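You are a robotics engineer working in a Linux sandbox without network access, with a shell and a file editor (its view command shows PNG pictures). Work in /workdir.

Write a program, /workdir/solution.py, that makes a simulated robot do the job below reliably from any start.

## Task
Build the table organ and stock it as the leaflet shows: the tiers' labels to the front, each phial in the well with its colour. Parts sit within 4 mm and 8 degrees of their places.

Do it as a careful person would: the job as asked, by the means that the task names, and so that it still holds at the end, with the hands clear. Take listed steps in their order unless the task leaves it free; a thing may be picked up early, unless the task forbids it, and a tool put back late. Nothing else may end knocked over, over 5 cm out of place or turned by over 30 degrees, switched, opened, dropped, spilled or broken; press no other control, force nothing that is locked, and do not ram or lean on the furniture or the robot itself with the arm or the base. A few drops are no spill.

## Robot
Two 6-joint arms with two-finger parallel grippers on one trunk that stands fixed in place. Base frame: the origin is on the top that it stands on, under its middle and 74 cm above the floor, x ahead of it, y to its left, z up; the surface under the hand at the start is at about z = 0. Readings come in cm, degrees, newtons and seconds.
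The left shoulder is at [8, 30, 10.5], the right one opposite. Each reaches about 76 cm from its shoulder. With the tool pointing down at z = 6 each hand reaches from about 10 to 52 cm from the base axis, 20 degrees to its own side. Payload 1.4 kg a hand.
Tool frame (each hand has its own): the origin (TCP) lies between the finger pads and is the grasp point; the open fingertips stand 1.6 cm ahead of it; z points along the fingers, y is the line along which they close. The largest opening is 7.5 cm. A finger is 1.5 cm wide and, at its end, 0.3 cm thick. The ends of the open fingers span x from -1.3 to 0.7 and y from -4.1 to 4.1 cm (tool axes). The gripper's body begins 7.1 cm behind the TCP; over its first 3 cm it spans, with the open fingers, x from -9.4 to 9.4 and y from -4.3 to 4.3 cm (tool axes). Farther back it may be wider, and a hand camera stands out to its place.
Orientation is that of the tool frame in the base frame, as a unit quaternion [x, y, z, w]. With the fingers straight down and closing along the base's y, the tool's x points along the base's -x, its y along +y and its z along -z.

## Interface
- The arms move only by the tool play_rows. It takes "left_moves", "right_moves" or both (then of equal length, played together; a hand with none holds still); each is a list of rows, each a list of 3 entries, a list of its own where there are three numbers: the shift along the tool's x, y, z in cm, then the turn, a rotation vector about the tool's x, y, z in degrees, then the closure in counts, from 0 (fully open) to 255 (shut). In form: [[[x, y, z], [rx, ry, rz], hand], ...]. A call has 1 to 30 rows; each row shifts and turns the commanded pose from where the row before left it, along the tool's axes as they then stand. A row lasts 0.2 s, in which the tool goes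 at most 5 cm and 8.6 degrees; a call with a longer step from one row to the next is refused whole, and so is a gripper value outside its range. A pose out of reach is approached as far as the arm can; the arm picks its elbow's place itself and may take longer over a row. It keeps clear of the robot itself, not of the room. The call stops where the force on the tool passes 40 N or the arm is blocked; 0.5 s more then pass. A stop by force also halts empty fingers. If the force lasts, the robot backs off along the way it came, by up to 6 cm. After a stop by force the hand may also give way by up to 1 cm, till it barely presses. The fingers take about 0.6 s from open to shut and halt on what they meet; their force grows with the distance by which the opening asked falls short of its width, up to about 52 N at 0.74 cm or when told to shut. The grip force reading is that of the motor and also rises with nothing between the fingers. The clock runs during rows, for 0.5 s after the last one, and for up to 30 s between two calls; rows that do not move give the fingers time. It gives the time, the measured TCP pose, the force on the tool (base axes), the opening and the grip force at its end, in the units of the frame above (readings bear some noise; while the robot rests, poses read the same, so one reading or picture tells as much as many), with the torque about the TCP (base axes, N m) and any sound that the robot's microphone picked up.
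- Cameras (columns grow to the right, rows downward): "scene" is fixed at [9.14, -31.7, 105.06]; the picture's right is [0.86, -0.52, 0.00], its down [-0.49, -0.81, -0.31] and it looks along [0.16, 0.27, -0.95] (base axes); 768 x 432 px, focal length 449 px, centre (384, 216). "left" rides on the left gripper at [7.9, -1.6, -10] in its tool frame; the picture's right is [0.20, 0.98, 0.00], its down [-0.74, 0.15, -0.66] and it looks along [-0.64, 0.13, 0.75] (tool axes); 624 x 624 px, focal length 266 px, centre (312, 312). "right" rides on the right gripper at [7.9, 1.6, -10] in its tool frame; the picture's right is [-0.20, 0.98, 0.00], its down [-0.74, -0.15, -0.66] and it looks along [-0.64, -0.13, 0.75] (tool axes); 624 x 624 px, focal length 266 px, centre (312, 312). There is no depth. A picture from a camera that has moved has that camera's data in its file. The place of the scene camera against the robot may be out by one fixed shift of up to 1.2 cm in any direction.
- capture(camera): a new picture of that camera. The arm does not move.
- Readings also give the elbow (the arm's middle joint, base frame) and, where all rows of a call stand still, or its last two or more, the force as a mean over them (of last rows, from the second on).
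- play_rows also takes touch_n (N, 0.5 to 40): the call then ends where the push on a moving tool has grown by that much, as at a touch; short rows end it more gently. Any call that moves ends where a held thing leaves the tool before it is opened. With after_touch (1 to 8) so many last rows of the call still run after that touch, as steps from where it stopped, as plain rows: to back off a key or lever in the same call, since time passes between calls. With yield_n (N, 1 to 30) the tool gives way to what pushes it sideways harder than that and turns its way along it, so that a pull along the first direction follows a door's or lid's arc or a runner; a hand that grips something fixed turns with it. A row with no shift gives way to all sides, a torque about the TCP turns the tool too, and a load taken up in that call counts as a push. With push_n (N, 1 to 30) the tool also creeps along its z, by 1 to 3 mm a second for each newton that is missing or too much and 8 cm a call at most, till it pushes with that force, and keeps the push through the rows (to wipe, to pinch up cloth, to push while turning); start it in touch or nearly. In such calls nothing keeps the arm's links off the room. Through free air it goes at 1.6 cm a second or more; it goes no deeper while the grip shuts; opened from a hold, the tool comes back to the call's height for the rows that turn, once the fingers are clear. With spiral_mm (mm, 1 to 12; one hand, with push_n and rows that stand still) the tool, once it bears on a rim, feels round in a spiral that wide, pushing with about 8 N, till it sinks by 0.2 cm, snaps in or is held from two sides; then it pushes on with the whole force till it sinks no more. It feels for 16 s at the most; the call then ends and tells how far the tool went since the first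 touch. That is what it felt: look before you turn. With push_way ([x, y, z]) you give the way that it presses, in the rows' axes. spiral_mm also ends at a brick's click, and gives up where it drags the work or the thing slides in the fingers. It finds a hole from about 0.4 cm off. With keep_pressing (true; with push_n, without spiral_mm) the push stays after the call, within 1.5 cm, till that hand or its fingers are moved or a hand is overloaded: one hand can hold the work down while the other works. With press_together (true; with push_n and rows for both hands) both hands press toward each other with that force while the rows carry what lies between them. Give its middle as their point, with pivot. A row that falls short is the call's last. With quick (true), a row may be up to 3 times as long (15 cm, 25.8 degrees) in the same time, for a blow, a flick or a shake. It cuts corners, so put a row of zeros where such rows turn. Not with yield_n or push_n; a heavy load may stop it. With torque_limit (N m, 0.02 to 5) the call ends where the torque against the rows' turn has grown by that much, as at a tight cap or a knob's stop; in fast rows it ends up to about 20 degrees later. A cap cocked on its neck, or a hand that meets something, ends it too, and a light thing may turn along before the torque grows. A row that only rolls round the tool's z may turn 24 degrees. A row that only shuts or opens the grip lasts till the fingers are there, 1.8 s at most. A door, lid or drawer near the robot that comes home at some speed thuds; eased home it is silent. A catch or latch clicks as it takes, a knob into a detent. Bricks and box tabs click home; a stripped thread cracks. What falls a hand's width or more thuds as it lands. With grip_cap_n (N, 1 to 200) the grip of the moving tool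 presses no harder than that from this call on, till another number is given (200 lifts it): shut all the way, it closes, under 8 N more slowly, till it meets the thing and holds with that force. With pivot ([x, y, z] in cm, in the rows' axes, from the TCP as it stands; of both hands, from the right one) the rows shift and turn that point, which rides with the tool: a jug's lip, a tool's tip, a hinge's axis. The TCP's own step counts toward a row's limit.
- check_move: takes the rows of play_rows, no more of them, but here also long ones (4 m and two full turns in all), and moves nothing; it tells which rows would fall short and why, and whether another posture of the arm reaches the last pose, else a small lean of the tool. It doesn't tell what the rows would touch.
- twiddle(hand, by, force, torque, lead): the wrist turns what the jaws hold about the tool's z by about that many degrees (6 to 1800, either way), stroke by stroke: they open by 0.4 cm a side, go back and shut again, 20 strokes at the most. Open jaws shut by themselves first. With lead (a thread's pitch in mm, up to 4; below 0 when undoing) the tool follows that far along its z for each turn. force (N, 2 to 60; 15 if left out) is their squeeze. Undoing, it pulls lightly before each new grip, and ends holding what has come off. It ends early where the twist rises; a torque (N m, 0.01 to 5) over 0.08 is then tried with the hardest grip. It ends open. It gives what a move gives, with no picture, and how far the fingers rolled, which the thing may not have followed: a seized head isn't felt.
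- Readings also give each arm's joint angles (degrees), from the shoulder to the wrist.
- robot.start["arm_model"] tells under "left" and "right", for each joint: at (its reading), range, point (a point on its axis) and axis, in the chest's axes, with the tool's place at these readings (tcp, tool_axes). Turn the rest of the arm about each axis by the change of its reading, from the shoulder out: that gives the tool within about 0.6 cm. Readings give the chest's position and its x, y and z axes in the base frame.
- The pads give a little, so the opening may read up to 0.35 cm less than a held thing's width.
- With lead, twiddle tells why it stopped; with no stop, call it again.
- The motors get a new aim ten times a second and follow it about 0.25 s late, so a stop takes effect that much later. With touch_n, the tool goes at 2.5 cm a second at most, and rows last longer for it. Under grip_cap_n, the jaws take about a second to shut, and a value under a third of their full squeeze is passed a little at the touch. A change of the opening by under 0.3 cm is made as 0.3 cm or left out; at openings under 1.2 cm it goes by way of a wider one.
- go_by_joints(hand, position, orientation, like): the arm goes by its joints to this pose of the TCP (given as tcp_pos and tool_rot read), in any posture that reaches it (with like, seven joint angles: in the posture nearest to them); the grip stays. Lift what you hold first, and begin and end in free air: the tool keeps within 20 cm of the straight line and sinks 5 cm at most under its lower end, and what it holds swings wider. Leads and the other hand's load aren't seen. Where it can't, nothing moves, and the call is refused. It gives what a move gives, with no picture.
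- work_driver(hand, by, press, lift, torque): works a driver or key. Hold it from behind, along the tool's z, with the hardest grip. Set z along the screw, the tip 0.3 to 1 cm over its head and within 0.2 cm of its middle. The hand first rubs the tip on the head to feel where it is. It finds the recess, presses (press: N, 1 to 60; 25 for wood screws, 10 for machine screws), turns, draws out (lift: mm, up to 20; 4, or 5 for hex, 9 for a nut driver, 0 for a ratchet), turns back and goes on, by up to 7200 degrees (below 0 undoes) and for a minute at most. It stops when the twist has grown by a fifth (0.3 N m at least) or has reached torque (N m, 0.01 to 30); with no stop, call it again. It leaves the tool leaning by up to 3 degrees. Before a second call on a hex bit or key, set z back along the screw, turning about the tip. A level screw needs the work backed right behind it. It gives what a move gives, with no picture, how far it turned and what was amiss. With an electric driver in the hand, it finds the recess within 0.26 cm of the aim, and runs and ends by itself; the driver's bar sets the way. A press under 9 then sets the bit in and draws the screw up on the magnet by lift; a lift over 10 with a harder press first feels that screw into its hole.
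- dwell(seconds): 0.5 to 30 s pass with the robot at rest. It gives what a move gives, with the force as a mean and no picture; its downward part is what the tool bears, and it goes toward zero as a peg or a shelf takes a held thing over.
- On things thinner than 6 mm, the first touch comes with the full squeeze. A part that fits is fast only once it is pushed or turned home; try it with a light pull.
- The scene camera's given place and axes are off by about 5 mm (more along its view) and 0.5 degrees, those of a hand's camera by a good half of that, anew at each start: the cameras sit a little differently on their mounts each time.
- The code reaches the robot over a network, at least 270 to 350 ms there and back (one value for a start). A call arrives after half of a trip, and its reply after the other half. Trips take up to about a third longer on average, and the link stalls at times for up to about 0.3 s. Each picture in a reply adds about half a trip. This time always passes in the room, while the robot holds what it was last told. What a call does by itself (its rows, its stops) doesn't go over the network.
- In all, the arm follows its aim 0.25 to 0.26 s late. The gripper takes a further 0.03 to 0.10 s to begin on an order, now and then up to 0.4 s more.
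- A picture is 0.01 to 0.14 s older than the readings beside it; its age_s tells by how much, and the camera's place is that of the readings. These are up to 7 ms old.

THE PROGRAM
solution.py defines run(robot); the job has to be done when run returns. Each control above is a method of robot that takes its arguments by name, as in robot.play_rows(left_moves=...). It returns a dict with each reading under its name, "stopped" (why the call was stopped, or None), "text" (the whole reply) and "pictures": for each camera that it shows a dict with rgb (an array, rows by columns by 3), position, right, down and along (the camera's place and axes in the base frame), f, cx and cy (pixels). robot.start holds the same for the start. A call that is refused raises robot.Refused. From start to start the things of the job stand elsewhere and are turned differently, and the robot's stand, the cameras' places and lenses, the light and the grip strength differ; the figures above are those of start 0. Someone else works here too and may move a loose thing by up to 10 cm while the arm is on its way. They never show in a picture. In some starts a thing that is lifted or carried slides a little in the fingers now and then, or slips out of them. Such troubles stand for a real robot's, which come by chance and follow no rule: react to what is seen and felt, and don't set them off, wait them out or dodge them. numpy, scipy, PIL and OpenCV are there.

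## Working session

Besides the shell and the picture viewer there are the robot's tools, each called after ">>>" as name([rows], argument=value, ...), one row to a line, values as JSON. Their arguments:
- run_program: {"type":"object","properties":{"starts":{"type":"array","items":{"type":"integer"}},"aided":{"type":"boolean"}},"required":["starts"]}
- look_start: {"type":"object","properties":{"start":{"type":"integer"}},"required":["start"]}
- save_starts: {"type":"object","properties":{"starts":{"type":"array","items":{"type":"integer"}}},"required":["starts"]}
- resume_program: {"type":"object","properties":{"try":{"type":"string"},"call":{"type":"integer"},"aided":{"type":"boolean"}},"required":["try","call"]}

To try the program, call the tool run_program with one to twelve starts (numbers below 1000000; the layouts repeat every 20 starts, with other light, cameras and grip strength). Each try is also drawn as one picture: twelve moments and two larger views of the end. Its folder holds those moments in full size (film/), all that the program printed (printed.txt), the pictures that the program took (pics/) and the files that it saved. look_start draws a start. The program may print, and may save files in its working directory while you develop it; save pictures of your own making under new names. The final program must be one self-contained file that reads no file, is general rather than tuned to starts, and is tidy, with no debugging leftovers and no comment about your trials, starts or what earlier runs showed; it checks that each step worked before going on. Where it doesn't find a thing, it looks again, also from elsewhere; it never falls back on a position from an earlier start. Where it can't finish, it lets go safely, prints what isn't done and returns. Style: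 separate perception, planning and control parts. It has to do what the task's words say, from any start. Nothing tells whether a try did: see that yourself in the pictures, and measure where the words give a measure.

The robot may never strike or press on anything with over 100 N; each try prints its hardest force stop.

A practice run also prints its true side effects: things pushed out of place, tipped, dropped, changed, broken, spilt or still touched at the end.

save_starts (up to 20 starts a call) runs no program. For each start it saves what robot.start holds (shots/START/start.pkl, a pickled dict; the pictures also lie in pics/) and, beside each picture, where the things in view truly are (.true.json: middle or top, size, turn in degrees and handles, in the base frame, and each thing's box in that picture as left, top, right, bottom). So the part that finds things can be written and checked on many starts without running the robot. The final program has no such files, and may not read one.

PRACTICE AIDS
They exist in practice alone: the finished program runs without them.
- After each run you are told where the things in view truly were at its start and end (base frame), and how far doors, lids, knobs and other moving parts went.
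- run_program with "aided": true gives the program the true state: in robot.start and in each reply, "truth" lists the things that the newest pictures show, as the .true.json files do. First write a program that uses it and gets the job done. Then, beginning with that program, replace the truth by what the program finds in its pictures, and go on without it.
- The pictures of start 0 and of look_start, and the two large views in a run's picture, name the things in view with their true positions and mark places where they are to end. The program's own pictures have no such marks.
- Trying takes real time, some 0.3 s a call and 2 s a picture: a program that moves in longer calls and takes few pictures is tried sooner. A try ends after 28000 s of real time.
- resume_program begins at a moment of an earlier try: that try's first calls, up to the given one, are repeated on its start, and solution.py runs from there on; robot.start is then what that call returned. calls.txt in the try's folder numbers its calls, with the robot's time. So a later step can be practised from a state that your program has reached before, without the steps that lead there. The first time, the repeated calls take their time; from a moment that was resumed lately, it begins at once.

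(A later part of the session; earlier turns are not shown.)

```bash
cd /workdir && cat src/e_planning.py
```

```text
# ======================================================================================
# Planning
# ======================================================================================

# A part's pose, the way up from it, and how deep the part sits in its seat there.
Stand = namedtuple("Stand", "pose lift depth", defaults=[(0, 0, 3), 0])
Move = namedtuple("Move", "thing arm grip start end final")   # start and end are stands
# The tool's pose at the touch, its way from there, and the part's pose after each cm.
Shove = namedtuple("Shove", "thing arm touch way poses")

OPEN = 7.5
FAR = 3.0           # gaps wider than this don't matter
DETOUR = 5.0        # the cost of a move as such
GOOD_PLAN = 13.0    # a plan this cheap is taken without looking further
NO_GRIP = 40.0      # what a place without any grip counts for after a shove
SHUT_IN = 9.0       # a part whose best grip costs more is hard to get at


class Space:
    """The table and a list of solids (shape, pose) that a hand has to keep off."""

    def __init__(self, solids):
        self.solids = []
        for shape, pose in solids:
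            corners = carry(pose, shape.corners)
            self.solids.append((shape, inverse(pose), corners.min(0) - FAR, corners.max(0) + FAR))

    def gap(self, tools, balls):
        """The narrowest gap between the balls and the solids, for each tool pose."""
        points = carry(tools, balls[:, :3]).reshape(-1, 3)
        radii = np.tile(balls[:, 3], len(points) // len(balls))
        lows = np.ascontiguousarray(points.T - radii, np.float32)
        highs = np.ascontiguousarray(points.T + radii, np.float32)
        gaps = np.minimum(lows[Z], FAR)
        for shape, back, low, high in self.solids:
            near = np.flatnonzero((lows[Z] < high[Z]) & (lows[Y] < high[Y]) & (highs[Y] > low[Y])
                                  & (lows[X] < high[X]) & (highs[X] > low[X]))
            if len(near):
                away = shape.distance(carry(back, points[near])) - radii[near]
                gaps[near] = np.minimum(gaps[near], away)
        return gaps.reshape(tools.shape[:-2] + (len(balls),)).min(-1)


def park_pose(arm):
    return tool_pose((26, -33 * arm.sign, 22), 0, 23)


def solids_of(layout, without=None):
    return [(KIT[name], pose) for name, pose in layout.items() if name != without]


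def loose_things(layout, thing):
    """The table and all other things but the board."""
    return Space([solid for solid in solids_of(layout, thing.name) if solid[0] is not BOARD])


def space_for(world, arm, busy=()):
    """What the arm has to keep off at present."""
    other = arm.other
    solids = [(FIXTURES, np.eye(4)), (IDLE_HAND, other.tool())]
    if other.load:
        solids += [(other.load.shape, other.load.pose), *((BUSY_HAND, tool) for tool in (other.tool(), *busy))]
    return Space(solids_of(world.layout()) + solids)


def space_in(layout, arm, name):
    """What the arm would have to keep off in this layout to move that part, with the other arm parked."""
    return Space(solids_of(layout, name) + [(FIXTURES, np.eye(4)), (IDLE_HAND, park_pose(arm.other))])


def across_sides(layout, x, z):
    """A pose midway between the same point of both sides, with its y axis through both."""
    right, left = (carry(layout[name], np.array([[x, 0, z]]))[0] for name in SIDE_NAMES)
    across = unit(left - right)
    forward = unit(np.cross(across, layout["plinth"][:3, Z]))
    return frame(np.c_[forward, across, np.cross(forward, across)], (left + right) / 2)


def seat_of(layout, name):
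    """Where a part belongs, from the poses of the parts that carry it."""
    if name in SIDE_NAMES:
        channel = shift(CHANNEL_X, CHANNEL_Y * (2 * SIDE_NAMES.index(name) - 1), PLINTH_TOP)
        return Stand(layout["plinth"] @ channel, (0, 0, 3), CHANNEL_TOP - PLINTH_TOP)
    if name in ROWS:
        step = 2 - list(ROWS).index(name)
        return Stand(across_sides(layout, PIN_XS[step], STEPS[step][1]), (-1.2, 0, 3), PIN_HEIGHT)
    if name in WELLS:
        tier, y = WELLS[name]
        return Stand(layout[tier] @ shift(0, y, WELL_FLOOR), (0, 0, 2.8), TIER_TOP - WELL_FLOOR)
    if name == "crest":
        return Stand(across_sides(layout, FORK_X, FORK_BOTTOM), (0, 0, 3.3), POST_TOP - FORK_BOTTOM)
    return Stand(layout["plinth"] @ shift(RING_X, 0, PLINTH_TOP), (0, 0, 2.4), RING_TOP - PLINTH_TOP)


def is_seated(layout, name, cm, degrees):
    """Whether a part is that near to its seat."""
    if not all(each in layout for each in (name, *CARRIERS[name])):
        return False
    shape, pose = KIT[name], layout[name]
    seat = nearest_twin(shape, seat_of(layout, name).pose, pose)
    return (length(carry(pose, shape.keys) - carry(seat, shape.keys)).max() < cm
            and np.degrees(length(twist_between(seat, pose)[3:])) < degrees)


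def nearest_twin(shape, pose, near):
    """Of the poses that look the same as this one, the one that is turned most like near."""
    if shape.round:
        axes = pose[:3, :3].T @ near[:3, :3]
        return pose @ turn(Z, np.degrees(np.arctan2(axes[1, 0] - axes[0, 1], axes[0, 0] + axes[1, 1])))
    twins = pose @ shape.twins
    return twins[length(twist_between(twins, near)[:, 3:]).argmin()]


def strain(arm, joints):
    """Cost of a posture: a stretched arm, a wrist bent far sideways, a joint near its end."""
    return ((np.maximum(60 - joints[..., 2], 0) / 15) ** 2 + ((joints[..., 4] - 90) / 35) ** 2
            + (np.maximum(10 - arm.linkage.margin(joints), 0) / 8) ** 2)


def arm_gap(arm, space, joints, tools, balls):
    """The narrowest gap of the hand's balls and of the forearm."""
    links = arm.linkage.links(joints)[0]
    along = np.linspace(0, 1, 5)[:, None]
    forearm = links[..., 1:2, :] * (1 - along) + links[..., 2:3, :] * along
    places = (shift(*arm.linkage.foot) @ turn(Z, arm.sign * joints[..., :1])
              @ shift(forearm[..., 0], 0, forearm[..., 1]))
    return np.minimum(space.gap(tools, balls), space.gap(places, np.array([[0, 0, 0, 4.0]])).min(-1))


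def grip_costs(arm, space, shape, stand, grips):
    """For each grip of a part at this stand: its cost, and the twin pose that is best for it."""
    poses = stand.pose @ shape.twins
    tools = poses[:, None] @ np.array([grip.pose for grip in grips])
    aways = np.array([grip.away for grip in grips], float)
    openings = np.array([grip.opening for grip in grips])
    costs = np.full(tools.shape[:2], np.inf)
    likely = (tools[..., Z, Z] < 0.1) & (tools[..., Z, 3] - 11 * tools[..., Z, Z] > 8)
    likely &= arm.linkage.margin(arm.linkage.backward(tools)) > -8
    for opening in set(openings):
        twin, grip = np.nonzero(likely & (openings == opening))
        if not len(twin):
            continue
        at, away = tools[twin, grip], aways[grip].T
        stops = np.stack([at, at @ shift(*away / 2), at @ shift(*away), shift(*stand.lift) @ at], 1)
        joints = arm.joints_for(stops, 1)
        fit = arm.linkage.margin(joints).min(1) > 1
        if not fit.any():
            continue
        balls = hand_balls(opening, arm.sign)
        own = Space([(shape, stand.pose)]).gap(at[fit], balls[balls[:, Z] < -1])
        gap = np.minimum(arm_gap(arm, space, joints[fit], stops[fit], balls).min(1), 2 * own)
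        cost = strain(arm, joints[fit]).max(1) + (np.maximum(1.3 - gap, 0) / 0.5) ** 2
        costs[twin[fit], grip[fit]] = np.where(gap > 0.15, cost, np.inf)
    return costs.min(0) + [grip.cost / 2 for grip in grips], poses[costs.argmin(0)]


def ease_of_grip(world, layout, name):
    """The cost of the best grip on a part in this layout."""
    shape = KIT[name]
    return min(grip_costs(arm, space_in(layout, arm, name), shape, Stand(layout[name]), shape.grips)[0].min()
               for arm in world.arms)


def free_stands(layout, thing, apart):
    """Clear places where a part can be set down: its racks, then others in random order."""
    shape, board = thing.shape, layout["board"]
    loose = loose_things(layout, thing)
    low, high = BOARD.boxes[0, :, :2]
    stands = []
    for rest in shape.rests:
        if rest is not shape.rests[0] and rest[Z, :3] @ thing.pose[Z, :3] < 0.7 and not (
                shape.round and thing.pose[Z, Z] < 0.7):
            continue
        outline = carry(rest, shape.points[::len(shape.points) // 40]) * [1, 1, 0]
        x, y = RANDOM.uniform(low - (4, 12), high + (0, 12), (int(300 * shape.radius ** 2), 2)).T
        places = shift(x, y) @ turn(Z, 15 * RANDOM.integers(24, size=len(x)))
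        rim = carry(places, outline)[..., :2]
        on_board = ((rim > low + 0.3) & (rim < high - 0.3)).all((1, 2))
        beside = ((rim < low - 1) | (rim > high + 1)).all(1).any(1) & (rim > low - (6, 16)).all((1, 2))
        beside &= (rim < high + (0, 16)).all((1, 2))
        places = board @ (shift(z=-BOARD_TOP * beside) @ places)[on_board | beside]
        balls = np.c_[outline + [0, 0, 1.12], np.zeros(len(outline))]
        clear = Space(solids_of(layout, thing.name)).gap(places, balls) > 1.1
        clear &= loose.gap(shift(z=2) @ places, balls) > apart
        stands += [Stand(place @ rest) for place in places[clear]]
    racks = [board @ rack for rack in shape.racks]
    return ([Stand(rack) for rack in racks if loose.gap(rack, shape.hull) > 0.9]
            + [stands[i] for i in RANDOM.permutation(len(stands))])


def plan_move(world, thing, later=None, whim=0.0):
    """The next move that brings a part toward its seat, or None.

    Where no good grip serves both ends, the way leads over free places. With a later layout, the
    move only sets the part aside, where it can be taken on from then. Whim varies the choice of grip.
    """
    shape, name, now = thing.shape, thing.name, world.layout()
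    layouts = [now, later] if later else [now]
    spaces = [[space_in(layout, arm, name) for arm in world.arms] for layout in layouts]
    whims = RANDOM.uniform(0, whim, (2, len(shape.grips)))
    goal = seat_of(layouts[-1], name)
    start = Stand(thing.pose)
    if length(goal.pose[:3, 3] - thing.pose[:3, 3]) < goal.depth + 1:
        start = goal._replace(pose=thing.pose)
    stands, costs, poses, spare, batch = [], [], [], None, [start, goal]
    while True:
        for stand in batch:
            found = [[grip_costs(arm, space, shape, stand, shape.grips) for arm, space in zip(world.arms, pair)]
                     for pair in spaces]
            stands.append(stand)
            costs.append([[cost for cost, _ in pair] for pair in found])
            poses.append([pose for _, pose in found[0]])
        first, then = np.array(costs)[:, 0] + whims, np.array(costs)[:, -1]
        if not (np.isfinite(first[0]).any() and np.isfinite(then[1]).any()):
            return None
        legs = (then[:, None] + then[None]).min((2, 3)) + DETOUR
        to_goal = np.where(np.arange(len(stands)) == 1, 0, np.inf)
        for _ in range(3):
            to_goal = np.minimum(to_goal, (legs + to_goal).min(1))
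        totals = (first[0] + first).min((1, 2)) + DETOUR + to_goal
        totals[:2 if later else 1] = np.inf
        if totals.min() <= GOOD_PLAN + whim + 0.15 * (len(stands) - 2) or len(stands) > 250:
            break
        spare = free_stands(now, thing, 2.8 if later else 1.1) if spare is None else spare
        if not spare:
            break
        batch, spare = spare[:30], spare[30:]
    end = totals.argmin()
    if not np.isfinite(totals[end]):
        return None
    arm, grip = np.unravel_index((first[0] + first[end]).argmin(), first[0].shape)
    return Move(thing, world.arms[arm], shape.grips[grip], start._replace(pose=poses[0][arm][grip]),
                stands[end]._replace(pose=poses[end][arm][grip]), end == 1)


def pushes(thing):
    """Square pushes on a part: a point low on its rim, the way, and the part's pose after each cm."""
    shape, pose = thing.shape, thing.pose
    centre = carry(pose, shape.centre[None])[0]
    points, longest = carry(pose, shape.points) - centre, pose[:3, np.ptp(shape.corners, axis=0).argmax()]
    for angle, share in product((0, 90, 180, 270), (0, -0.5, 0.5, -0.85, 0.85)):
        axes = turn(Z, np.degrees(np.arctan2(longest[Y], longest[X])) + angle)[:3, :3]
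        ahead, aside, height = (points @ axes).T
        lever = share * abs(aside).max()
        lane = abs(aside - lever) < 0.7
        rolls = shape.round and abs(longest[Z]) < 0.7 and angle % 180
        if lane.any() and not rolls and not 0 < abs(lever) < 3.5:
            rear = lane & (ahead < ahead[lane].min() + 0.4)
            rim = centre + axes @ (ahead[rear].min(), lever, height[rear].min() + 0.35)
            spin = -np.degrees(lever / (lever ** 2 + np.mean(ahead ** 2 + aside ** 2)))
            cms = np.arange(min(14, 30 / (abs(spin) + 1e-6)))
            yield rim, axes[:, X], (shift(*(rim + np.outer(cms, axes[:, X])).T) @ turn(Z, spin * cms)
                                    @ shift(*-rim) @ pose)


def fingers_behind(arm, thing, rim, way):
    """Tool poses in easy reach at which the shut fingers, coming this way, meet a part squarely."""
    count, balls = 200, hand_balls(0, arm.sign)
    tools = tool_pose(rim, RANDOM.uniform(0, 360, count), RANDOM.uniform(0, 55, count))
    tools = tools @ turn(Z, RANDOM.uniform(0, 360, count)) @ shift(z=-1.55)
    tools = tools[arm.linkage.margin(arm.linkage.backward(tools)) > 0][:40]
    tools = shift(*np.outer(way, np.arange(-4, 0.5, 0.25)))[:, None] @ tools
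    points = carry(inverse(thing.pose) @ tools, balls[:, :3])
    gaps = (thing.shape.distance(points.reshape(-1, 3)).reshape(points.shape[:-1]) - balls[:, 3]).min(-1)
    first, each = (gaps < 0.1).argmax(0), np.arange(gaps.shape[1])
    return tools[first, each][(first > 2) & (gaps[first - 3, each] > gaps[first, each] + 0.55)]


def plan_shove(world, layout, thing):
    """The cost of the shove that would bring a part to where it is easiest to grip, and that shove or None."""
    loose, board, best = loose_things(layout, thing), Space([(BOARD, layout["board"])]), (np.inf, None)
    for (rim, way, poses), arm in product(pushes(thing), world.arms):
        gaps = loose.gap(shift(z=0.3) @ poses, thing.shape.hull)
        clear = (gaps > min(gaps[0], 0.2) - 0.25) & (board.gap(shift(z=0.6) @ poses, thing.shape.hull) > 0)
        clear &= in_work_area(poses[:, :3, 3])
        poses, touches = poses[np.cumprod(clear) > 0][:-1], fingers_behind(arm, thing, rim, way)
        if len(poses) < 3 or not len(touches):
            continue
        stops = [shift(*-0.5 * way[:2], [4, 2, 1, 0]), shift(*np.outer(way, np.arange(len(poses))))]
        tools = np.concatenate(stops) @ touches[:, None]
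        joints = arm.joints_for(tools, 1)
        gap = arm_gap(arm, space_in(layout, arm, thing.name), joints, tools, hand_balls(0, arm.sign))
        costs = strain(arm, joints) / 2 + (np.maximum(0.9 - gap, 0) / 0.4) ** 2
        costs[(gap < 0.15) | (arm.linkage.margin(joints) < 1)] = np.inf
        costs = np.maximum.accumulate(costs, 1)[:, 4:]
        for cm in range(2, len(poses), 2):
            if costs[:, cm].min() < best[0]:
                ease = ease_of_grip(world, {**layout, thing.name: poses[cm]}, thing.name)
                shove = Shove(thing, arm, touches[costs[:, cm].argmin()], way, poses[:cm + 1])
                cost = costs[:, cm].min() + min(ease + cm / 6, NO_GRIP - cm / 2)
                best = min(best, (cost, shove), key=lambda option: option[0])
    return best


def plan_room(world, thing, laters, stuck=True):
    """A shove, or a move that sets a neighbour aside, to make a part easier to grip; None if neither helps."""
    now = world.layout()
    ease, (cost, shove) = ease_of_grip(world, now, thing.name), plan_shove(world, now, thing)
    best = (cost + 3, shove) if stuck or cost + 3 < ease else (ease, None)
    points = carry(thing.pose, thing.shape.hull[:, :3])
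    apart = {name: KIT[name].distance(carry(inverse(now[name]), points)).min() for name in laters if name != thing.name}
    for name in sorted(apart, key=apart.get)[:3]:
        rest = {other: pose for other, pose in now.items() if other != name}
        eased = ease_of_grip(world, rest, thing.name)
        cost = 3 + min(eased if eased < ease else np.inf, 3 + plan_shove(world, rest, thing)[0])
        move = cost < best[0] and plan_move(world, world[name], laters[name])
        best = (cost, move) if move else best
    return best[1]


def plan_step(world, names, whim):
    """The next move or shove toward seating the first of these parts, or None.

    A later part that lies on its seat, or that would be shut in by then, is set aside first.
    """
    now, first = world.layout(), names[0]
    later, laters = dict(now), {}
    for name in names:
        laters[name] = dict(later)
        later[name] = seat_of(later, name).pose
    landing = shift(z=[0, 1.5, 3]) @ later[first]
    for name in names[:0:-1]:
        if Space([(KIT[name], now[name])]).gap(landing, KIT[first].hull).min() < 0:
            return plan_move(world, world[name], laters[name]) or plan_room(world, world[name], laters)
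    for name in names[1:]:
        if length(now[name][:2, 3] - now["plinth"][:2, 3]) < 24:
            cost = ease_of_grip(world, laters[name], name)
            if cost > SHUT_IN and ease_of_grip(world, now, name) < cost - 3:
                move = plan_move(world, world[name], laters[name])
                if move:
                    return move
    move = plan_move(world, world[first], whim=whim)
    return move if move and whim < 5 else plan_room(world, world[first], laters, not move) or move


def can_deliver(world, move):
    """Whether the hand reaches the end of its move, and is clear there, with the part as it is held now."""
    thing, arm = move.thing, move.arm
    tool = move.end.pose @ inverse(thing.local)
    joints = arm.joints_for(tool)
    balls = hand_balls(move.grip.opening, arm.sign)
    gap = arm_gap(arm, space_in(world.layout(), arm, thing.name), joints, tool, balls[balls[:, Z] < -1])
    return arm.linkage.margin(joints) > -1 and gap > 0


def plan_set_down(world, move):
    """Moves that would take the held part of a failed move out of the hand, best first.

    If it can't be set down level as it is held now, the hand goes where it would have gone with a true grip.
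    """
    thing, arm, shape, layout = move.thing, move.arm, move.thing.shape, world.layout()
    space = space_in(layout, arm, thing.name)
    stands = [move.start._replace(depth=0), *free_stands(layout, thing, 1.1)[:150]]
    options = []
    for grip, extra in ((move.grip._replace(pose=inverse(thing.local)), 0), (move.grip, 50)):
        for stand in stands + [move.end] * (not extra):
            (cost,), (pose,) = grip_costs(arm, space, shape, stand, [grip])
            if cost < np.inf:
                held = pose @ grip.pose @ thing.local
                too_low = carry(pose, shape.corners)[:, Z].min() - carry(held, shape.corners)[:, Z].min()
                end = stand._replace(pose=shift(z=max(too_low, 0)) @ held)
                cost += extra + 5 * (stand is not stands[0]) + 30 * (stand is move.end)
                options.append((cost, move._replace(end=end, final=move.final and stand is move.end)))
    return [option for _, option in sorted(options, key=lambda option: option[0])]


def plan_path(arm, space, goal, balls):
    """Joint angles along a smooth, clear path to the goal angles, or None."""
    start = arm.joints
    t = np.linspace(0, 1, 26)[:, None]
    blend = np.hstack([(1 - t) ** 3, 3 * t * (1 - t) ** 2, 3 * t * t * (1 - t), t ** 3])
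    end_gaps = space.gap(arm.tool(np.array([start, goal])), balls)
    ends = inverse(arm.linkage.forward(np.array([start, goal]))) @ arm.tool(np.array([start, goal]))
    offsets = nudge(ends[0], t * twist_between(*ends))
    least_margin = min(arm.linkage.margin(start), arm.linkage.margin(goal), 0)

    def judge(bends):
        knots = np.stack([0 * bends[:, 0] + start, bends[:, 0], bends[:, 1], 0 * bends[:, 0] + goal], 1)
        paths = blend @ knots
        tools = arm.linkage.forward(paths) @ offsets
        steps = length(np.diff(tools[..., :3, 3], axis=1)) + 0.15 * length(np.diff(paths, axis=1))
        gone = np.c_[np.zeros(len(paths)), np.cumsum(steps, 1)]
        needed = np.minimum(end_gaps[0] + 0.15 * gone, end_gaps[1] + 0.15 * (gone[:, -1:] - gone))
        lack = np.maximum(np.minimum(needed, 2.5) - arm_gap(arm, space, paths, tools, balls), 0)
        beyond = np.maximum(least_margin - arm.linkage.margin(paths), 0)
        cost = gone[:, -1] + 60 * (lack ** 2).sum(1) + 60 * lack.max(1) + 20 * beyond.sum(1)
        slack = np.clip(0.6 * needed, 0.15, 1.3)
        return paths, cost, (lack < slack).all(1) & (beyond.max(1) < 1), lack.max(1)

    mean = np.array([start + (goal - start) / 3, start + 2 * (goal - start) / 3])
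    paths, cost, clear, lack = judge(mean[None])
    if clear[0] and lack[0] < 0.15:
        return paths[0]
    best = (cost[0], paths[0]) if clear[0] else (np.inf, None)
    scale = np.tile([6.0, 14, 14, 14, 8, 10], (2, 1))
    mean = mean + [0, -8, -6, 0, 0, 0]
    for attempt in range(14):
        bends = mean + scale * RANDOM.normal(size=(40, 2, 6))
        bends[0] = mean
        paths, cost, clear, lack = judge(bends)
        for i in np.flatnonzero(clear):
            best = min(best, (cost[i], paths[i]), key=lambda path: path[0])
        if (clear & (lack < 0.25)).any() and attempt >= 1 or best[1] is not None and attempt >= 5:
            break
        elite = bends[np.argsort(cost)[:7]]
        mean, scale = elite.mean(0), 0.5 * scale + 0.55 * elite.std(0)
    return best[1]


def plan_view(world, arms, points, floor, normals=None, busy=()):
    """The arm and its clear tool pose, above the floor, that show the points best; or None.

    With normals, the points lie on faces, which are to be seen squarely. Busy are poses
    that the other hand is going to take.
    """
    best = (0, None)
    for arm in arms:
        count, balls = 800, hand_balls(max(arm.width, 4), arm.sign)
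        aims = points[RANDOM.integers(len(points), size=count)]
        distance = RANDOM.uniform(18, 36, count)
        sight = arm.mount[:3, 3] + distance[:, None] * (arm.mount[:3, :3] @ unit(np.array([0, -0.35, 1])))
        tools = tool_pose(aims.T, RANDOM.uniform(-110, 110, count), RANDOM.uniform(0, 60, count))
        tools = tools @ shift(*-sight.T)
        joints = arm.joints_for(tools, 1)
        costs = strain(arm, joints) + length(joints - arm.joints) / 80
        lowest = (carry(tools, balls[:, :3])[..., Z] - balls[:, 3]).min(1)
        fit = np.flatnonzero((arm.linkage.margin(joints) > 4) & (lowest > floor) & (costs < 7))
        if len(fit):
            space = space_for(world, arm, busy) if arm.other.load else space_in(world.layout(), arm, None)
            fit = fit[arm_gap(arm, space, joints[fit], tools[fit], balls) > 0.95 * FAR][:40]
        view = View(arm)
        if not arm.other.load:
            view.other_hand = park_pose(arm.other)
        for i in fit:
            view.camera = tools[i] @ arm.mount
            rays = view.camera[:3, 3] - points
            worth = world.visible(view, points) / np.maximum(length(rays), 25)
            if normals is not None:
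                worth *= np.clip((unit(rays) * normals).sum(1), 0, 0.6)
            best = max(best, (worth.sum() / (1 + costs[i] / 8), (arm, tools[i])), key=lambda option: option[0])
    return best[1]
```

```bash
cd /workdir && cat src/f_control.py
```

```text
# ======================================================================================
# Control
# ======================================================================================

class Trouble(Exception):
    """A step didn't work out; the job looks again and tries anew."""


class Driver:
    """Moves the arms and takes the pictures."""

    def __init__(self, robot, world):
        self.robot, self.world = robot, world
        self.closure = {arm: 0 for arm in world.arms}
        self.aimed = {arm: arm.reading for arm in world.arms}   # what the commands would give in free air
        self.held_width = {}
        self.last_picture = None

    def send(self, arm, rows, **options):
        try:
            reply = self.robot.play_rows(**{arm.name + "_moves": rows}, **options)
        except self.robot.Refused as refusal:
            raise Trouble(f"a move was refused: {refusal}") from None
        for each in self.world.arms:
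            each.read(reply)
        record(reply, arm, rows, options)  #DEV
        return reply["stopped"]

    def play(self, arm, readings, **options):
        """Leads the tool through these poses, given as they would read. Returns whether it touched."""
        poses = np.concatenate([arm.reading[None], readings])
        steps = twist_between(np.eye(4), inverse(poses[:-1]) @ poses[1:])
        rows = [[step[:3].tolist(), np.degrees(step[3:]).tolist(), self.closure[arm]] for step in steps]
        stopped = None
        while rows and not stopped:
            stopped, rows = self.send(arm, rows[:30], **options), rows[30:]
        self.aimed[arm] = arm.reading if stopped else self.aimed[arm] @ inverse(poses[0]) @ poses[-1]
        if arm.load and stopped and "left the tool" in stopped:
            self.send(arm, [[[0, 0, 0], [0, 0, 0], self.closure[arm]]] * 4)
        for each in self.world.arms:
            if each.load and each.width < 0.5 * self.held_width[each]:
                name = each.load.name
                self.world.lose(each.load)
                raise Trouble(f"the {name} slipped out of the hand")
        if stopped and "touch_n" not in options:
            raise Trouble(stopped)
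        return bool(stopped)

    def open_to(self, arm, opening):
        """Sets the opening that the fingers take with the next move."""
        self.closure[arm] = round(255 * (1 - opening / OPEN))

    def work_fingers(self, arm, opening, squeeze=200):
        self.open_to(arm, opening)
        self.send(arm, [[[0, 0, 0], [0, 0, 0], self.closure[arm]]] * 2, grip_cap_n=squeeze)
        self.held_width[arm] = arm.width

    def glide(self, arm, tool, step=1.0, **options):
        """Goes straight to a true tool pose, by so many cm a row; a push that is on adds to it."""
        return self.play(arm, straight(arm.reading, arm.reading_for(tool), step), **options)

    def lead(self, arm, tools, step, **options):
        """Leads the command through these true tool poses, whether or not the hand follows; no push is left over."""
        stops = [self.aimed[arm], *arm.reading_for(np.array(tools))]
        path = np.concatenate([straight(start, end, step) for start, end in zip(stops, stops[1:])])
        return self.play(arm, arm.reading @ inverse(stops[0]) @ path, **options)

    def feel(self, arm, tool, step=0.1, within=0.08):
        """Creeps toward a true tool pose, with a few light pushes where something is in the way.

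        Returns how far it has remained short.
        """
        way, pushed = unit(twist_between(arm.tool(), tool)[:3]), 0
        for _ in range(3):
            touched = self.glide(arm, tool, step, touch_n=8)
            short = twist_between(arm.tool(), tool)[:3] @ way
            pushed = short if touched else pushed + short
            if not touched and short < within:
                break
            log("    push", touched, twist_between(arm.tool(), tool)[:3], arm.force)  #DEV
            if not touched and pushed > 0.6:
                break
        return short

    def balls_of(self, arm):
        """Balls that stand for the hand and its load."""
        balls = hand_balls(max(arm.width, OPEN * (1 - self.closure[arm] / 255)), arm.sign)
        if arm.load:
            hull = arm.load.shape.hull
            balls = np.vstack([balls, np.c_[carry(arm.load.local, hull[:, :3]), hull[:, 3]]])
        return balls

    def roomiest(self, arm, tools, gap):
        """The first of these tool poses that is in easy reach and has this gap all round, or None."""
        joints = arm.joints_for(tools)
        gaps = arm_gap(arm, space_for(self.world, arm), joints, tools, self.balls_of(arm))
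        return next(iter(tools[(arm.linkage.margin(joints) > 3) & (gaps > gap)]), None)

    def travel(self, arm, tool):
        """Goes to a true tool pose along a clear path."""
        goal = arm.joints_for(tool)
        if arm.linkage.margin(goal) < -4:
            raise Trouble("a pose is out of reach")
        for _ in range(3):
            path = plan_path(arm, space_for(self.world, arm), goal, self.balls_of(arm))
            if path is not None:
                break
        else:
            raise Trouble("there is no clear path")
        tools = arm.linkage.forward(path)
        steps = twist_between(tools[:-1], tools[1:])
        effort = np.maximum(length(steps[:, :3]) / 4.0, np.degrees(length(steps[:, 3:])) / 7.0)
        effort = np.r_[0, np.cumsum(effort + 1e-6)]
        time = np.linspace(0, 1, int(1.6 * effort[-1]) + 4)[1:]
        gone = effort[-1] * (3 * time ** 2 - 2 * time ** 3)
        readings = arm.linkage.forward(np.transpose([np.interp(gone, effort, angles) for angles in path.T]))
        dev_drop(self, arm, readings)  #DEV
        self.play(arm, readings)
        self.aimed[arm] = arm.reading

    def rise(self, arm):
        """Takes the hand up from between the things, as far as there is room."""
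        higher = self.roomiest(arm, shift(z=[9, 7, 5, 3]) @ arm.tool() @ shift(z=-2), 0.5)
        if higher is not None:
            self.travel(arm, higher)

    def park(self, arm):
        if length(twist_between(arm.tool(), park_pose(arm)) / spread(3, 10)) > 1:
            self.travel(arm, park_pose(arm))

    def settle(self, arm, tool, keys=np.zeros((1, 3)), within=0.06, tries=4):
        """Corrects till the key points (tool frame) are where this tool pose puts them.

        Returns False if something holds the hand off.
        """
        before = np.inf
        for _ in range(tries):
            now = arm.tool()
            miss, twist = carry(tool, keys) - carry(now, keys), twist_between(now, tool)
            if length(miss * [1, 1, 0.4]).max() < within and np.degrees(length(twist[3:])) < 1:
                break
            if length(twist[:3]) > max(0.35, 0.7 * before):
                log("    held off", twist[:3], arm.force)  #DEV
                return False
            before = length(twist[:3])
            self.glide(arm, nudge(now, 0.8 * twist))
        return True

    def look(self, arm):
        """Takes a picture and lets the world learn from it."""
        picture = Picture(self.robot.capture(camera=arm.name)["pictures"][arm.name]["rgb"], arm)
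        before = arm.camera()  #DEV
        if self.world["plinth"].local is None:
            anchor(self.world, picture)
        else:
            self.world.observe(picture)
        if self.world["board"].local is not None:
            picture.over_board = inverse(self.world["board"].pose) @ picture.camera
            self.last_picture = picture
        record_look(self, picture, before)  #DEV
        return picture


class Scout:
    """Looks round the table for the things, and for those that have gone from their places."""

    # Tool point, heading and tilt for the right arm; the left one takes their mirror images.
    OVERVIEWS = (((28, -14, 23), 20, 22), ((29, -7, 23), 45, 28), ((25, -24, 21), 0, 19), ((30, -36, 23), 0, 22))
    ROUNDS = 14

    def __init__(self, driver):
        self.driver, self.world = driver, driver.world
        self.album = []         # the pictures taken since a thing was last moved
        self.surveyed = False

    def look(self, arm):
        picture = self.driver.look(arm)
        if picture.matched:
            self.album = self.album[-7:] + [picture]

    def search(self, tumbled, rating=FOUND):
        for picture in self.album:
            picture.camera, picture.explained = self.world["board"].pose @ picture.over_board, {}
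        for thing in self.world.missing():
            locate(self.world, thing, self.album, tumbled or thing.fell_at is not None, rating)

    def survey(self, start):
        """Looks over the whole table, with one arm after the other."""
        driver, world = self.driver, self.world
        for arm in world.arms:
            if arm.tool()[Z, 3] < 18:
                world.sight_fingers(Picture(start["pictures"][arm.name]["rgb"], arm))
                driver.glide(arm, tool_pose((36, -30 * arm.sign, 22), 0, 20), 2.5)
        for arm, rating in zip(world.arms[::-1], (FOUND + 0.2, FOUND)):
            driver.park(arm.other)
            for (x, y, z), heading, tilt in self.OVERVIEWS:
                driver.travel(arm, tool_pose((x, y * arm.sign, z), heading * arm.sign, tilt))
                self.look(arm)
            driver.park(arm)
            if self.album:
                self.search(False, rating)
        if len(self.album) < 5:
            raise Trouble("the plinth isn't to be seen")
        self.surveyed = True

    def view(self, points, floor, normals=None):
        found = plan_view(self.world, self.world.arms, points, floor, normals)
        if found:
            arm, tool = found
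            self.driver.park(arm.other)
            self.driver.open_to(arm, OPEN)
            self.driver.travel(arm, tool)
            self.look(arm)

    def sweep(self, thing, radius):
        """Looks where the thing may be and where the album shows least."""
        grid = np.stack(np.meshgrid(np.arange(12.0, 62, 2), np.arange(-64.0, 65, 2), 3.5), -1).reshape(-1, 3)
        grid = grid[in_work_area(grid)]
        centre = thing.pose[:3, 3] if thing.missed else thing.fell_at
        if centre is None:
            centre, radius = carry(self.world["board"].pose, BOARD.middle[None])[0], radius + 30
        weights = np.exp(-2 * (length(grid - centre * [1, 1, 0]) / radius) ** 4)
        for picture in self.album:
            weights[self.world.visible(picture, grid) & (length(grid - picture.camera[:3, 3]) < 40)] *= 0.3
        tallest = max(each.shape.corners[:, Z].max() for each in self.world.missing() if each.shape is not LEAFLET
                      or each is thing)
        self.view(grid[RANDOM.choice(len(grid), 150, p=weights / weights.sum())], np.clip(tallest + 3.5, 11, 18.5))

    def find_missing(self):
        """Looks, and looks again from elsewhere, till every thing is known."""
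        for turn_number in range(self.ROUNDS):
            missing = self.world.missing()
            if not missing:
                return
            log("MISSING", [thing.name for thing in missing])  #DEV
            self.sweep(missing[turn_number % len(missing)], 11 + 2 * turn_number)
            if len(self.album) > 1:
                self.search(turn_number % 3 == 2)
        if self.world.missing():
            raise Trouble(f"the {self.world.missing()[0].name} isn't to be found")

    def read_label(self, tier):
        """Looks at the tier's long faces till it is clear which has the label."""
        for _ in range(4):
            if tier.label_votes:
                return
            faces = [carry(tier.pose, label_line(face, 0.5)[::3]) for face in (-1, 1)]
            normals = np.repeat([-tier.pose[:3, X], tier.pose[:3, X]], len(faces[0]), 0)
            self.view(np.vstack(faces), 8, normals)
        if not tier.label_votes:
            raise Trouble(f"the label of the {tier.name} isn't to be seen")


def push_out(driver, shove):
    """Shoves a part with the fingertips; it has to be looked for afterwards."""
    thing, arm, touch, way, poses = shove
    back = shift(*-0.5 * way)
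    driver.park(arm.other)
    driver.open_to(arm, 0)
    driver.travel(arm, shift(z=4) @ back @ touch)
    driver.look(arm)
    touch = thing.pose @ inverse(poses[0]) @ touch
    if driver.world.missing() or length(touch[:3, 3] - shove.touch[:3, 3]) > 1:
        raise Trouble(f"the {thing.name} isn't where it was")
    driver.settle(arm, shift(z=3) @ back @ touch, within=0.1)
    if driver.feel(arm, back @ touch, 0.4, 0.15) < 0.3:
        driver.glide(arm, shift(*(len(poses) - 1) * way) @ touch, 0.3, touch_n=10)
        thing.local = poses[int(np.clip(twist_between(touch, arm.tool())[:3] @ way + 0.5, 0, len(poses) - 1))]
    driver.lead(arm, shift(z=[0.3, 4]) @ back @ arm.tool(), 0.5)
    driver.rise(arm)
    driver.world.lose(thing)


class Pickup:
    """Takes a part up for a move."""

    def __init__(self, driver, move):
        self.driver, self.world, self.move = driver, driver.world, move
        self.thing, self.arm, self.grip = move.thing, move.arm, move.grip

    def aim(self, share):
        """The tool's pose when it has this share of its last stretch still to go."""
        return self.thing.pose @ self.grip.pose @ shift(*share * np.array(self.grip.away))

    def look(self):
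        self.driver.look(self.arm)
        if self.world.missing():
            raise Trouble(f"the {self.world.missing()[0].name} isn't where it was")
        if length(twist_between(self.thing.pose, self.move.start.pose) / spread(1.5, 15)) > 1:
            raise Trouble(f"the {self.thing.name} doesn't lie as it seemed to")

    def close_in(self):
        driver, arm = self.driver, self.arm
        driver.glide(arm, self.aim(0.55), 0.6, touch_n=8)
        self.look()
        if not (driver.settle(arm, self.aim(0.5), within=0.1) and driver.feel(arm, self.aim(0), 0.4, 0.25) < 0.45
                and driver.settle(arm, self.aim(0), within=0.08)):
            raise Trouble(f"something keeps the hand from the {self.thing.name}")
        self.look()
        log("  before grip", twist_between(arm.tool(), self.aim(0))[:3])  #DEV
        driver.work_fingers(arm, 0, self.thing.shape.squeeze)
        log("  width", arm.width, self.grip.width)  #DEV
        if abs(arm.width - self.grip.width) > 0.4:
            driver.work_fingers(arm, self.grip.opening)
            self.thing.missed = True
            raise Trouble(f"the fingers didn't get the {self.thing.name} right")

    def run(self):
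        driver, arm, thing, start = self.driver, self.arm, self.thing, self.move.start
        thing.local = nearest_twin(thing.shape, thing.pose, start.pose)
        driver.park(arm.other)
        driver.open_to(arm, self.grip.opening)
        outlook = driver.roomiest(arm, shift(z=[6, 4, 6, 4]) @ self.aim(1) @ shift(z=[-3, -3, 0, 0]), 1.5)
        if outlook is not None:
            driver.travel(arm, outlook)
            self.look()
        driver.travel(arm, self.aim(1))
        self.look()
        retreat = arm.tool()
        try:
            self.close_in()
        except Trouble:
            driver.lead(arm, [retreat], 0.4)
            raise
        self.world.attach(thing, arm, inverse(self.grip.pose))
        gripped, lifted = thing.local, shift(*start.lift) @ arm.tool()
        driver.glide(arm, shift(z=min(start.depth + 1.5, start.lift[Z])) @ arm.tool(), 0.4)
        driver.glide(arm, lifted, 0.6)
        self.world.loosen(thing, spread((0.05, 0.02, 0.05), (0.3, 1, 0.3)))
        driver.look(arm)
        miss = twist_between(inverse(self.grip.pose), thing.local)  #DEV
        log("  in hand", miss[:3], np.degrees(miss[3:]), arm.width)  #DEV
        if length(twist_between(inverse(gripped), inverse(thing.local)) / spread(0.9, 12)) > 1:
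            raise Trouble(f"the {thing.name} has slid in the fingers")


class Delivery:
    """Brings the held part to the end of its move, feels it into place and lets it go."""

    # Where to try, in turn; and how a touch may shift the part in the grip.
    PECKS = ((0, 0, 0), (0, 0, 0), (0.13, 0, -0.05), (-0.13, 0, 0.05), (0, 0.13, 0), (0, -0.13, 0))
    TOUCHED = spread((0.05, 0.02, 0.05), (0.3, 2, 0.3))

    def __init__(self, driver, move):
        self.driver, self.world, self.move = driver, driver.world, move
        self.thing, self.arm, self.shape, self.depth = move.thing, move.arm, move.thing.shape, move.end.depth
        self.eyes = [move.arm]

    def seat(self):
        pose = seat_of(self.world.layout(), self.thing.name).pose if self.move.final else self.move.end.pose
        return nearest_twin(self.shape, pose, self.move.end.pose)

    def aim(self, offset):
        """The tool's pose that brings the part this far off its seat."""
        return offset @ self.seat() @ inverse(self.thing.local)

    def over_rim(self, pose, aside):
        """The tool's pose for a pose of the way in; a level hand takes the way that leans from it."""
        level = self.aim(shift())[Z, Z] > -0.3
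        upright = nearest_twin(self.shape, self.seat(), turn(Z, 180 * level))
        return self.aim(shift(*aside) @ shift(z=self.depth) @ upright @ pose @ inverse(upright))

    def heights(self):
        return (carry(self.thing.pose, self.shape.keys) - carry(self.seat(), self.shape.keys))[:, Z]

    def report(self, text):  #DEV
        miss = carry(self.thing.pose, self.shape.keys) - carry(self.seat(), self.shape.keys)  #DEV
        log(" ", text, miss.ravel(), np.degrees(twist_between(self.aim(np.eye(4)), self.arm.tool())[3:]), self.arm.force)  #DEV

    def look(self):
        """Returns whether the part was seen where it is believed to be."""
        return any([self.thing in self.driver.look(arm).matched for arm in self.eyes])

    def look_after_touch(self, hard):
        """A touch may have shifted the part in the grip, its carriers in their seats, and the whole organ."""
        world = self.world
        world.loosen(self.thing, self.TOUCHED)
        if self.move.final:
            organ = [world["plinth"], *(thing for thing in world.known() if thing.seated)]
            world.jolt(organ, spread((1, 1, 0), (0, 0, 4)) * (0.15 if hard else 0.02))
            for name in CARRIERS[self.thing.name]:
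                world.loosen(world[name], spread((0.02, 0.02, 0), (0.05 + 0.3 * self.shape.delicate, 0.05, 0.05)))
        self.look()

    def check(self):
        """Looks whether the part and its seat are as they should be, with the other camera if need be."""
        world, thing = self.world, self.thing
        held = thing.local
        if not self.look() or length(twist_between(inverse(held), inverse(thing.local)) / spread(0.6, 6)) > 1:
            self.call_observer()
            world.loosen(thing, SLID)
            self.look()
        if self.move.final and any(world[name].missed for name in CARRIERS[thing.name]):
            raise Trouble(f"the seat of the {thing.name} isn't where it was")
        if not can_deliver(world, self.move._replace(end=self.move.end._replace(pose=self.seat()))):
            raise Trouble(f"the {thing.name} can't be put in as it is held now")

    def call_observer(self):
        """Brings the other hand's camera up to watch."""
        points = carry(self.thing.pose, self.shape.points[::8])
        found = len(self.eyes) == 1 and plan_view(self.world, [self.arm.other], points, 10, busy=[self.aim(shift())])
        if found:
            self.driver.open_to(self.arm.other, OPEN)
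            self.driver.travel(*found)
            self.eyes.insert(0, self.arm.other)

    def line_up(self, tool):
        """Returns whether the part could be brought to where this tool pose puts it."""
        lined_up = self.driver.settle(self.arm, tool, carry(self.thing.local, self.shape.keys), 0.06, 5)
        self.driver.aimed[self.arm] = self.arm.reading
        return lined_up

    def enter(self, way, aside):
        """One try to get the part past the rim of its seat. Returns whether it is."""
        driver, arm = self.driver, self.arm
        tools = self.over_rim(way, aside)
        if not self.line_up(tools[0]):
            return False
        self.report(f"hover {aside}")  #DEV
        if not self.depth:
            return True
        if self.shape.delicate:
            # A slanting hand lets the far end ride up, so that end is led a little lower.
            slant = np.cross([0, 0, 1], self.aim(shift())[:3, Z])
            tools[1:-1] = nudge(tools[1:-1], np.r_[0, 0, 0, 0.008 * slant])
            free = not driver.lead(arm, tools[1:], 0.12, touch_n=10)
        else:
            free = all(driver.feel(arm, tool) < 0.45 for tool in tools[1:])
        self.report("entry")  #DEV
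        self.look_after_touch(not free)
        self.report("entered")  #DEV
        return self.heights().max() < self.depth - (0.55 if self.shape.delicate else 0.2)

    def lower(self):
        """Takes the part down the rest of the way. Returns whether it is down."""
        ledge, aside = self.shape.ledge * bool(self.depth), np.zeros(2)
        for _ in range(3 if ledge else 1):
            if ledge:
                over_ledge = self.aim(shift(*aside, ledge + 0.35))
                self.driver.lead(self.arm, [over_ledge], 0.15)
                if not self.line_up(over_ledge):
                    return False
                self.report("ledge")  #DEV
            free = self.driver.feel(self.arm, self.aim(shift(*aside, -0.05))) < 0.45
            self.look_after_touch(not free)
            self.report("down")  #DEV
            heights = self.heights()
            if heights.max() < np.clip(self.depth / 2, 0.35, 0.6):
                return True
            ends = carry(self.seat(), self.shape.keys)[:, :2]
            aside = aside + 0.1 * unit(ends[heights.argmin()] - ends[heights.argmax()])
        return False

    def draw_out(self, seated):
        """Draws the part straight up till it is clear of the rim, with the tool as it would be in the seat."""
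        above, rise = (self.arm.tool() - seated)[Z, 3], max(self.depth + 0.7 - self.heights().min(), 0.4)
        self.driver.lead(self.arm, shift(z=above + np.array([0.3, rise])) @ seated, 0.3)

    def run(self):
        driver, arm, thing, move = self.driver, self.arm, self.thing, self.move
        way = self.shape.way_in if self.depth else shift(z=[0.35])
        driver.travel(arm, self.aim(shift(*move.end.lift)))
        self.world.loosen(thing, spread((0.03, 0.01, 0.03), (0.2, 0.5, 0.2)))
        self.check()
        loops = globals().get('DEV_LOOP', 0) * (self.depth > 0)  #DEV
        if loops: self.PECKS = ((0, 0, 0),) * loops + self.PECKS  #DEV
        for attempt, aside in enumerate(self.PECKS):
            if loops and 'DEV_WAYS' in globals(): way = DEV_WAYS[attempt % len(DEV_WAYS)]; log("VARIANT", attempt % len(DEV_WAYS))  #DEV
            if loops and attempt == loops: raise SystemExit  #DEV
            driver.glide(arm, shift(z=0.3) @ self.over_rim(way[0], aside), 0.5)
            if attempt or self.shape.delicate and self.depth:
                self.call_observer()
            self.check()
            seated = self.aim(shift())
            if attempt < loops: log("RESULT", self.enter(way, aside) and self.lower()); self.draw_out(seated); self.check(); continue  #DEV
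            if self.enter(way, aside) and self.lower():
                break
            self.draw_out(seated)
            self.check()
        else:
            raise Trouble(f"the {thing.name} doesn't go in")
        self.world.detach(thing, spread((0.12, 0.12, 0.06), 1.2))
        driver.work_fingers(arm, move.grip.opening)
        driver.glide(arm, arm.tool() @ shift(*move.grip.away), 0.6)
        self.look()
        if move.final:  #DEV
            miss = twist_between(self.seat(), thing.pose)  #DEV
            log("  placed", miss[:3], np.degrees(miss[3:]))  #DEV
        if loops: raise SystemExit  #DEV
```

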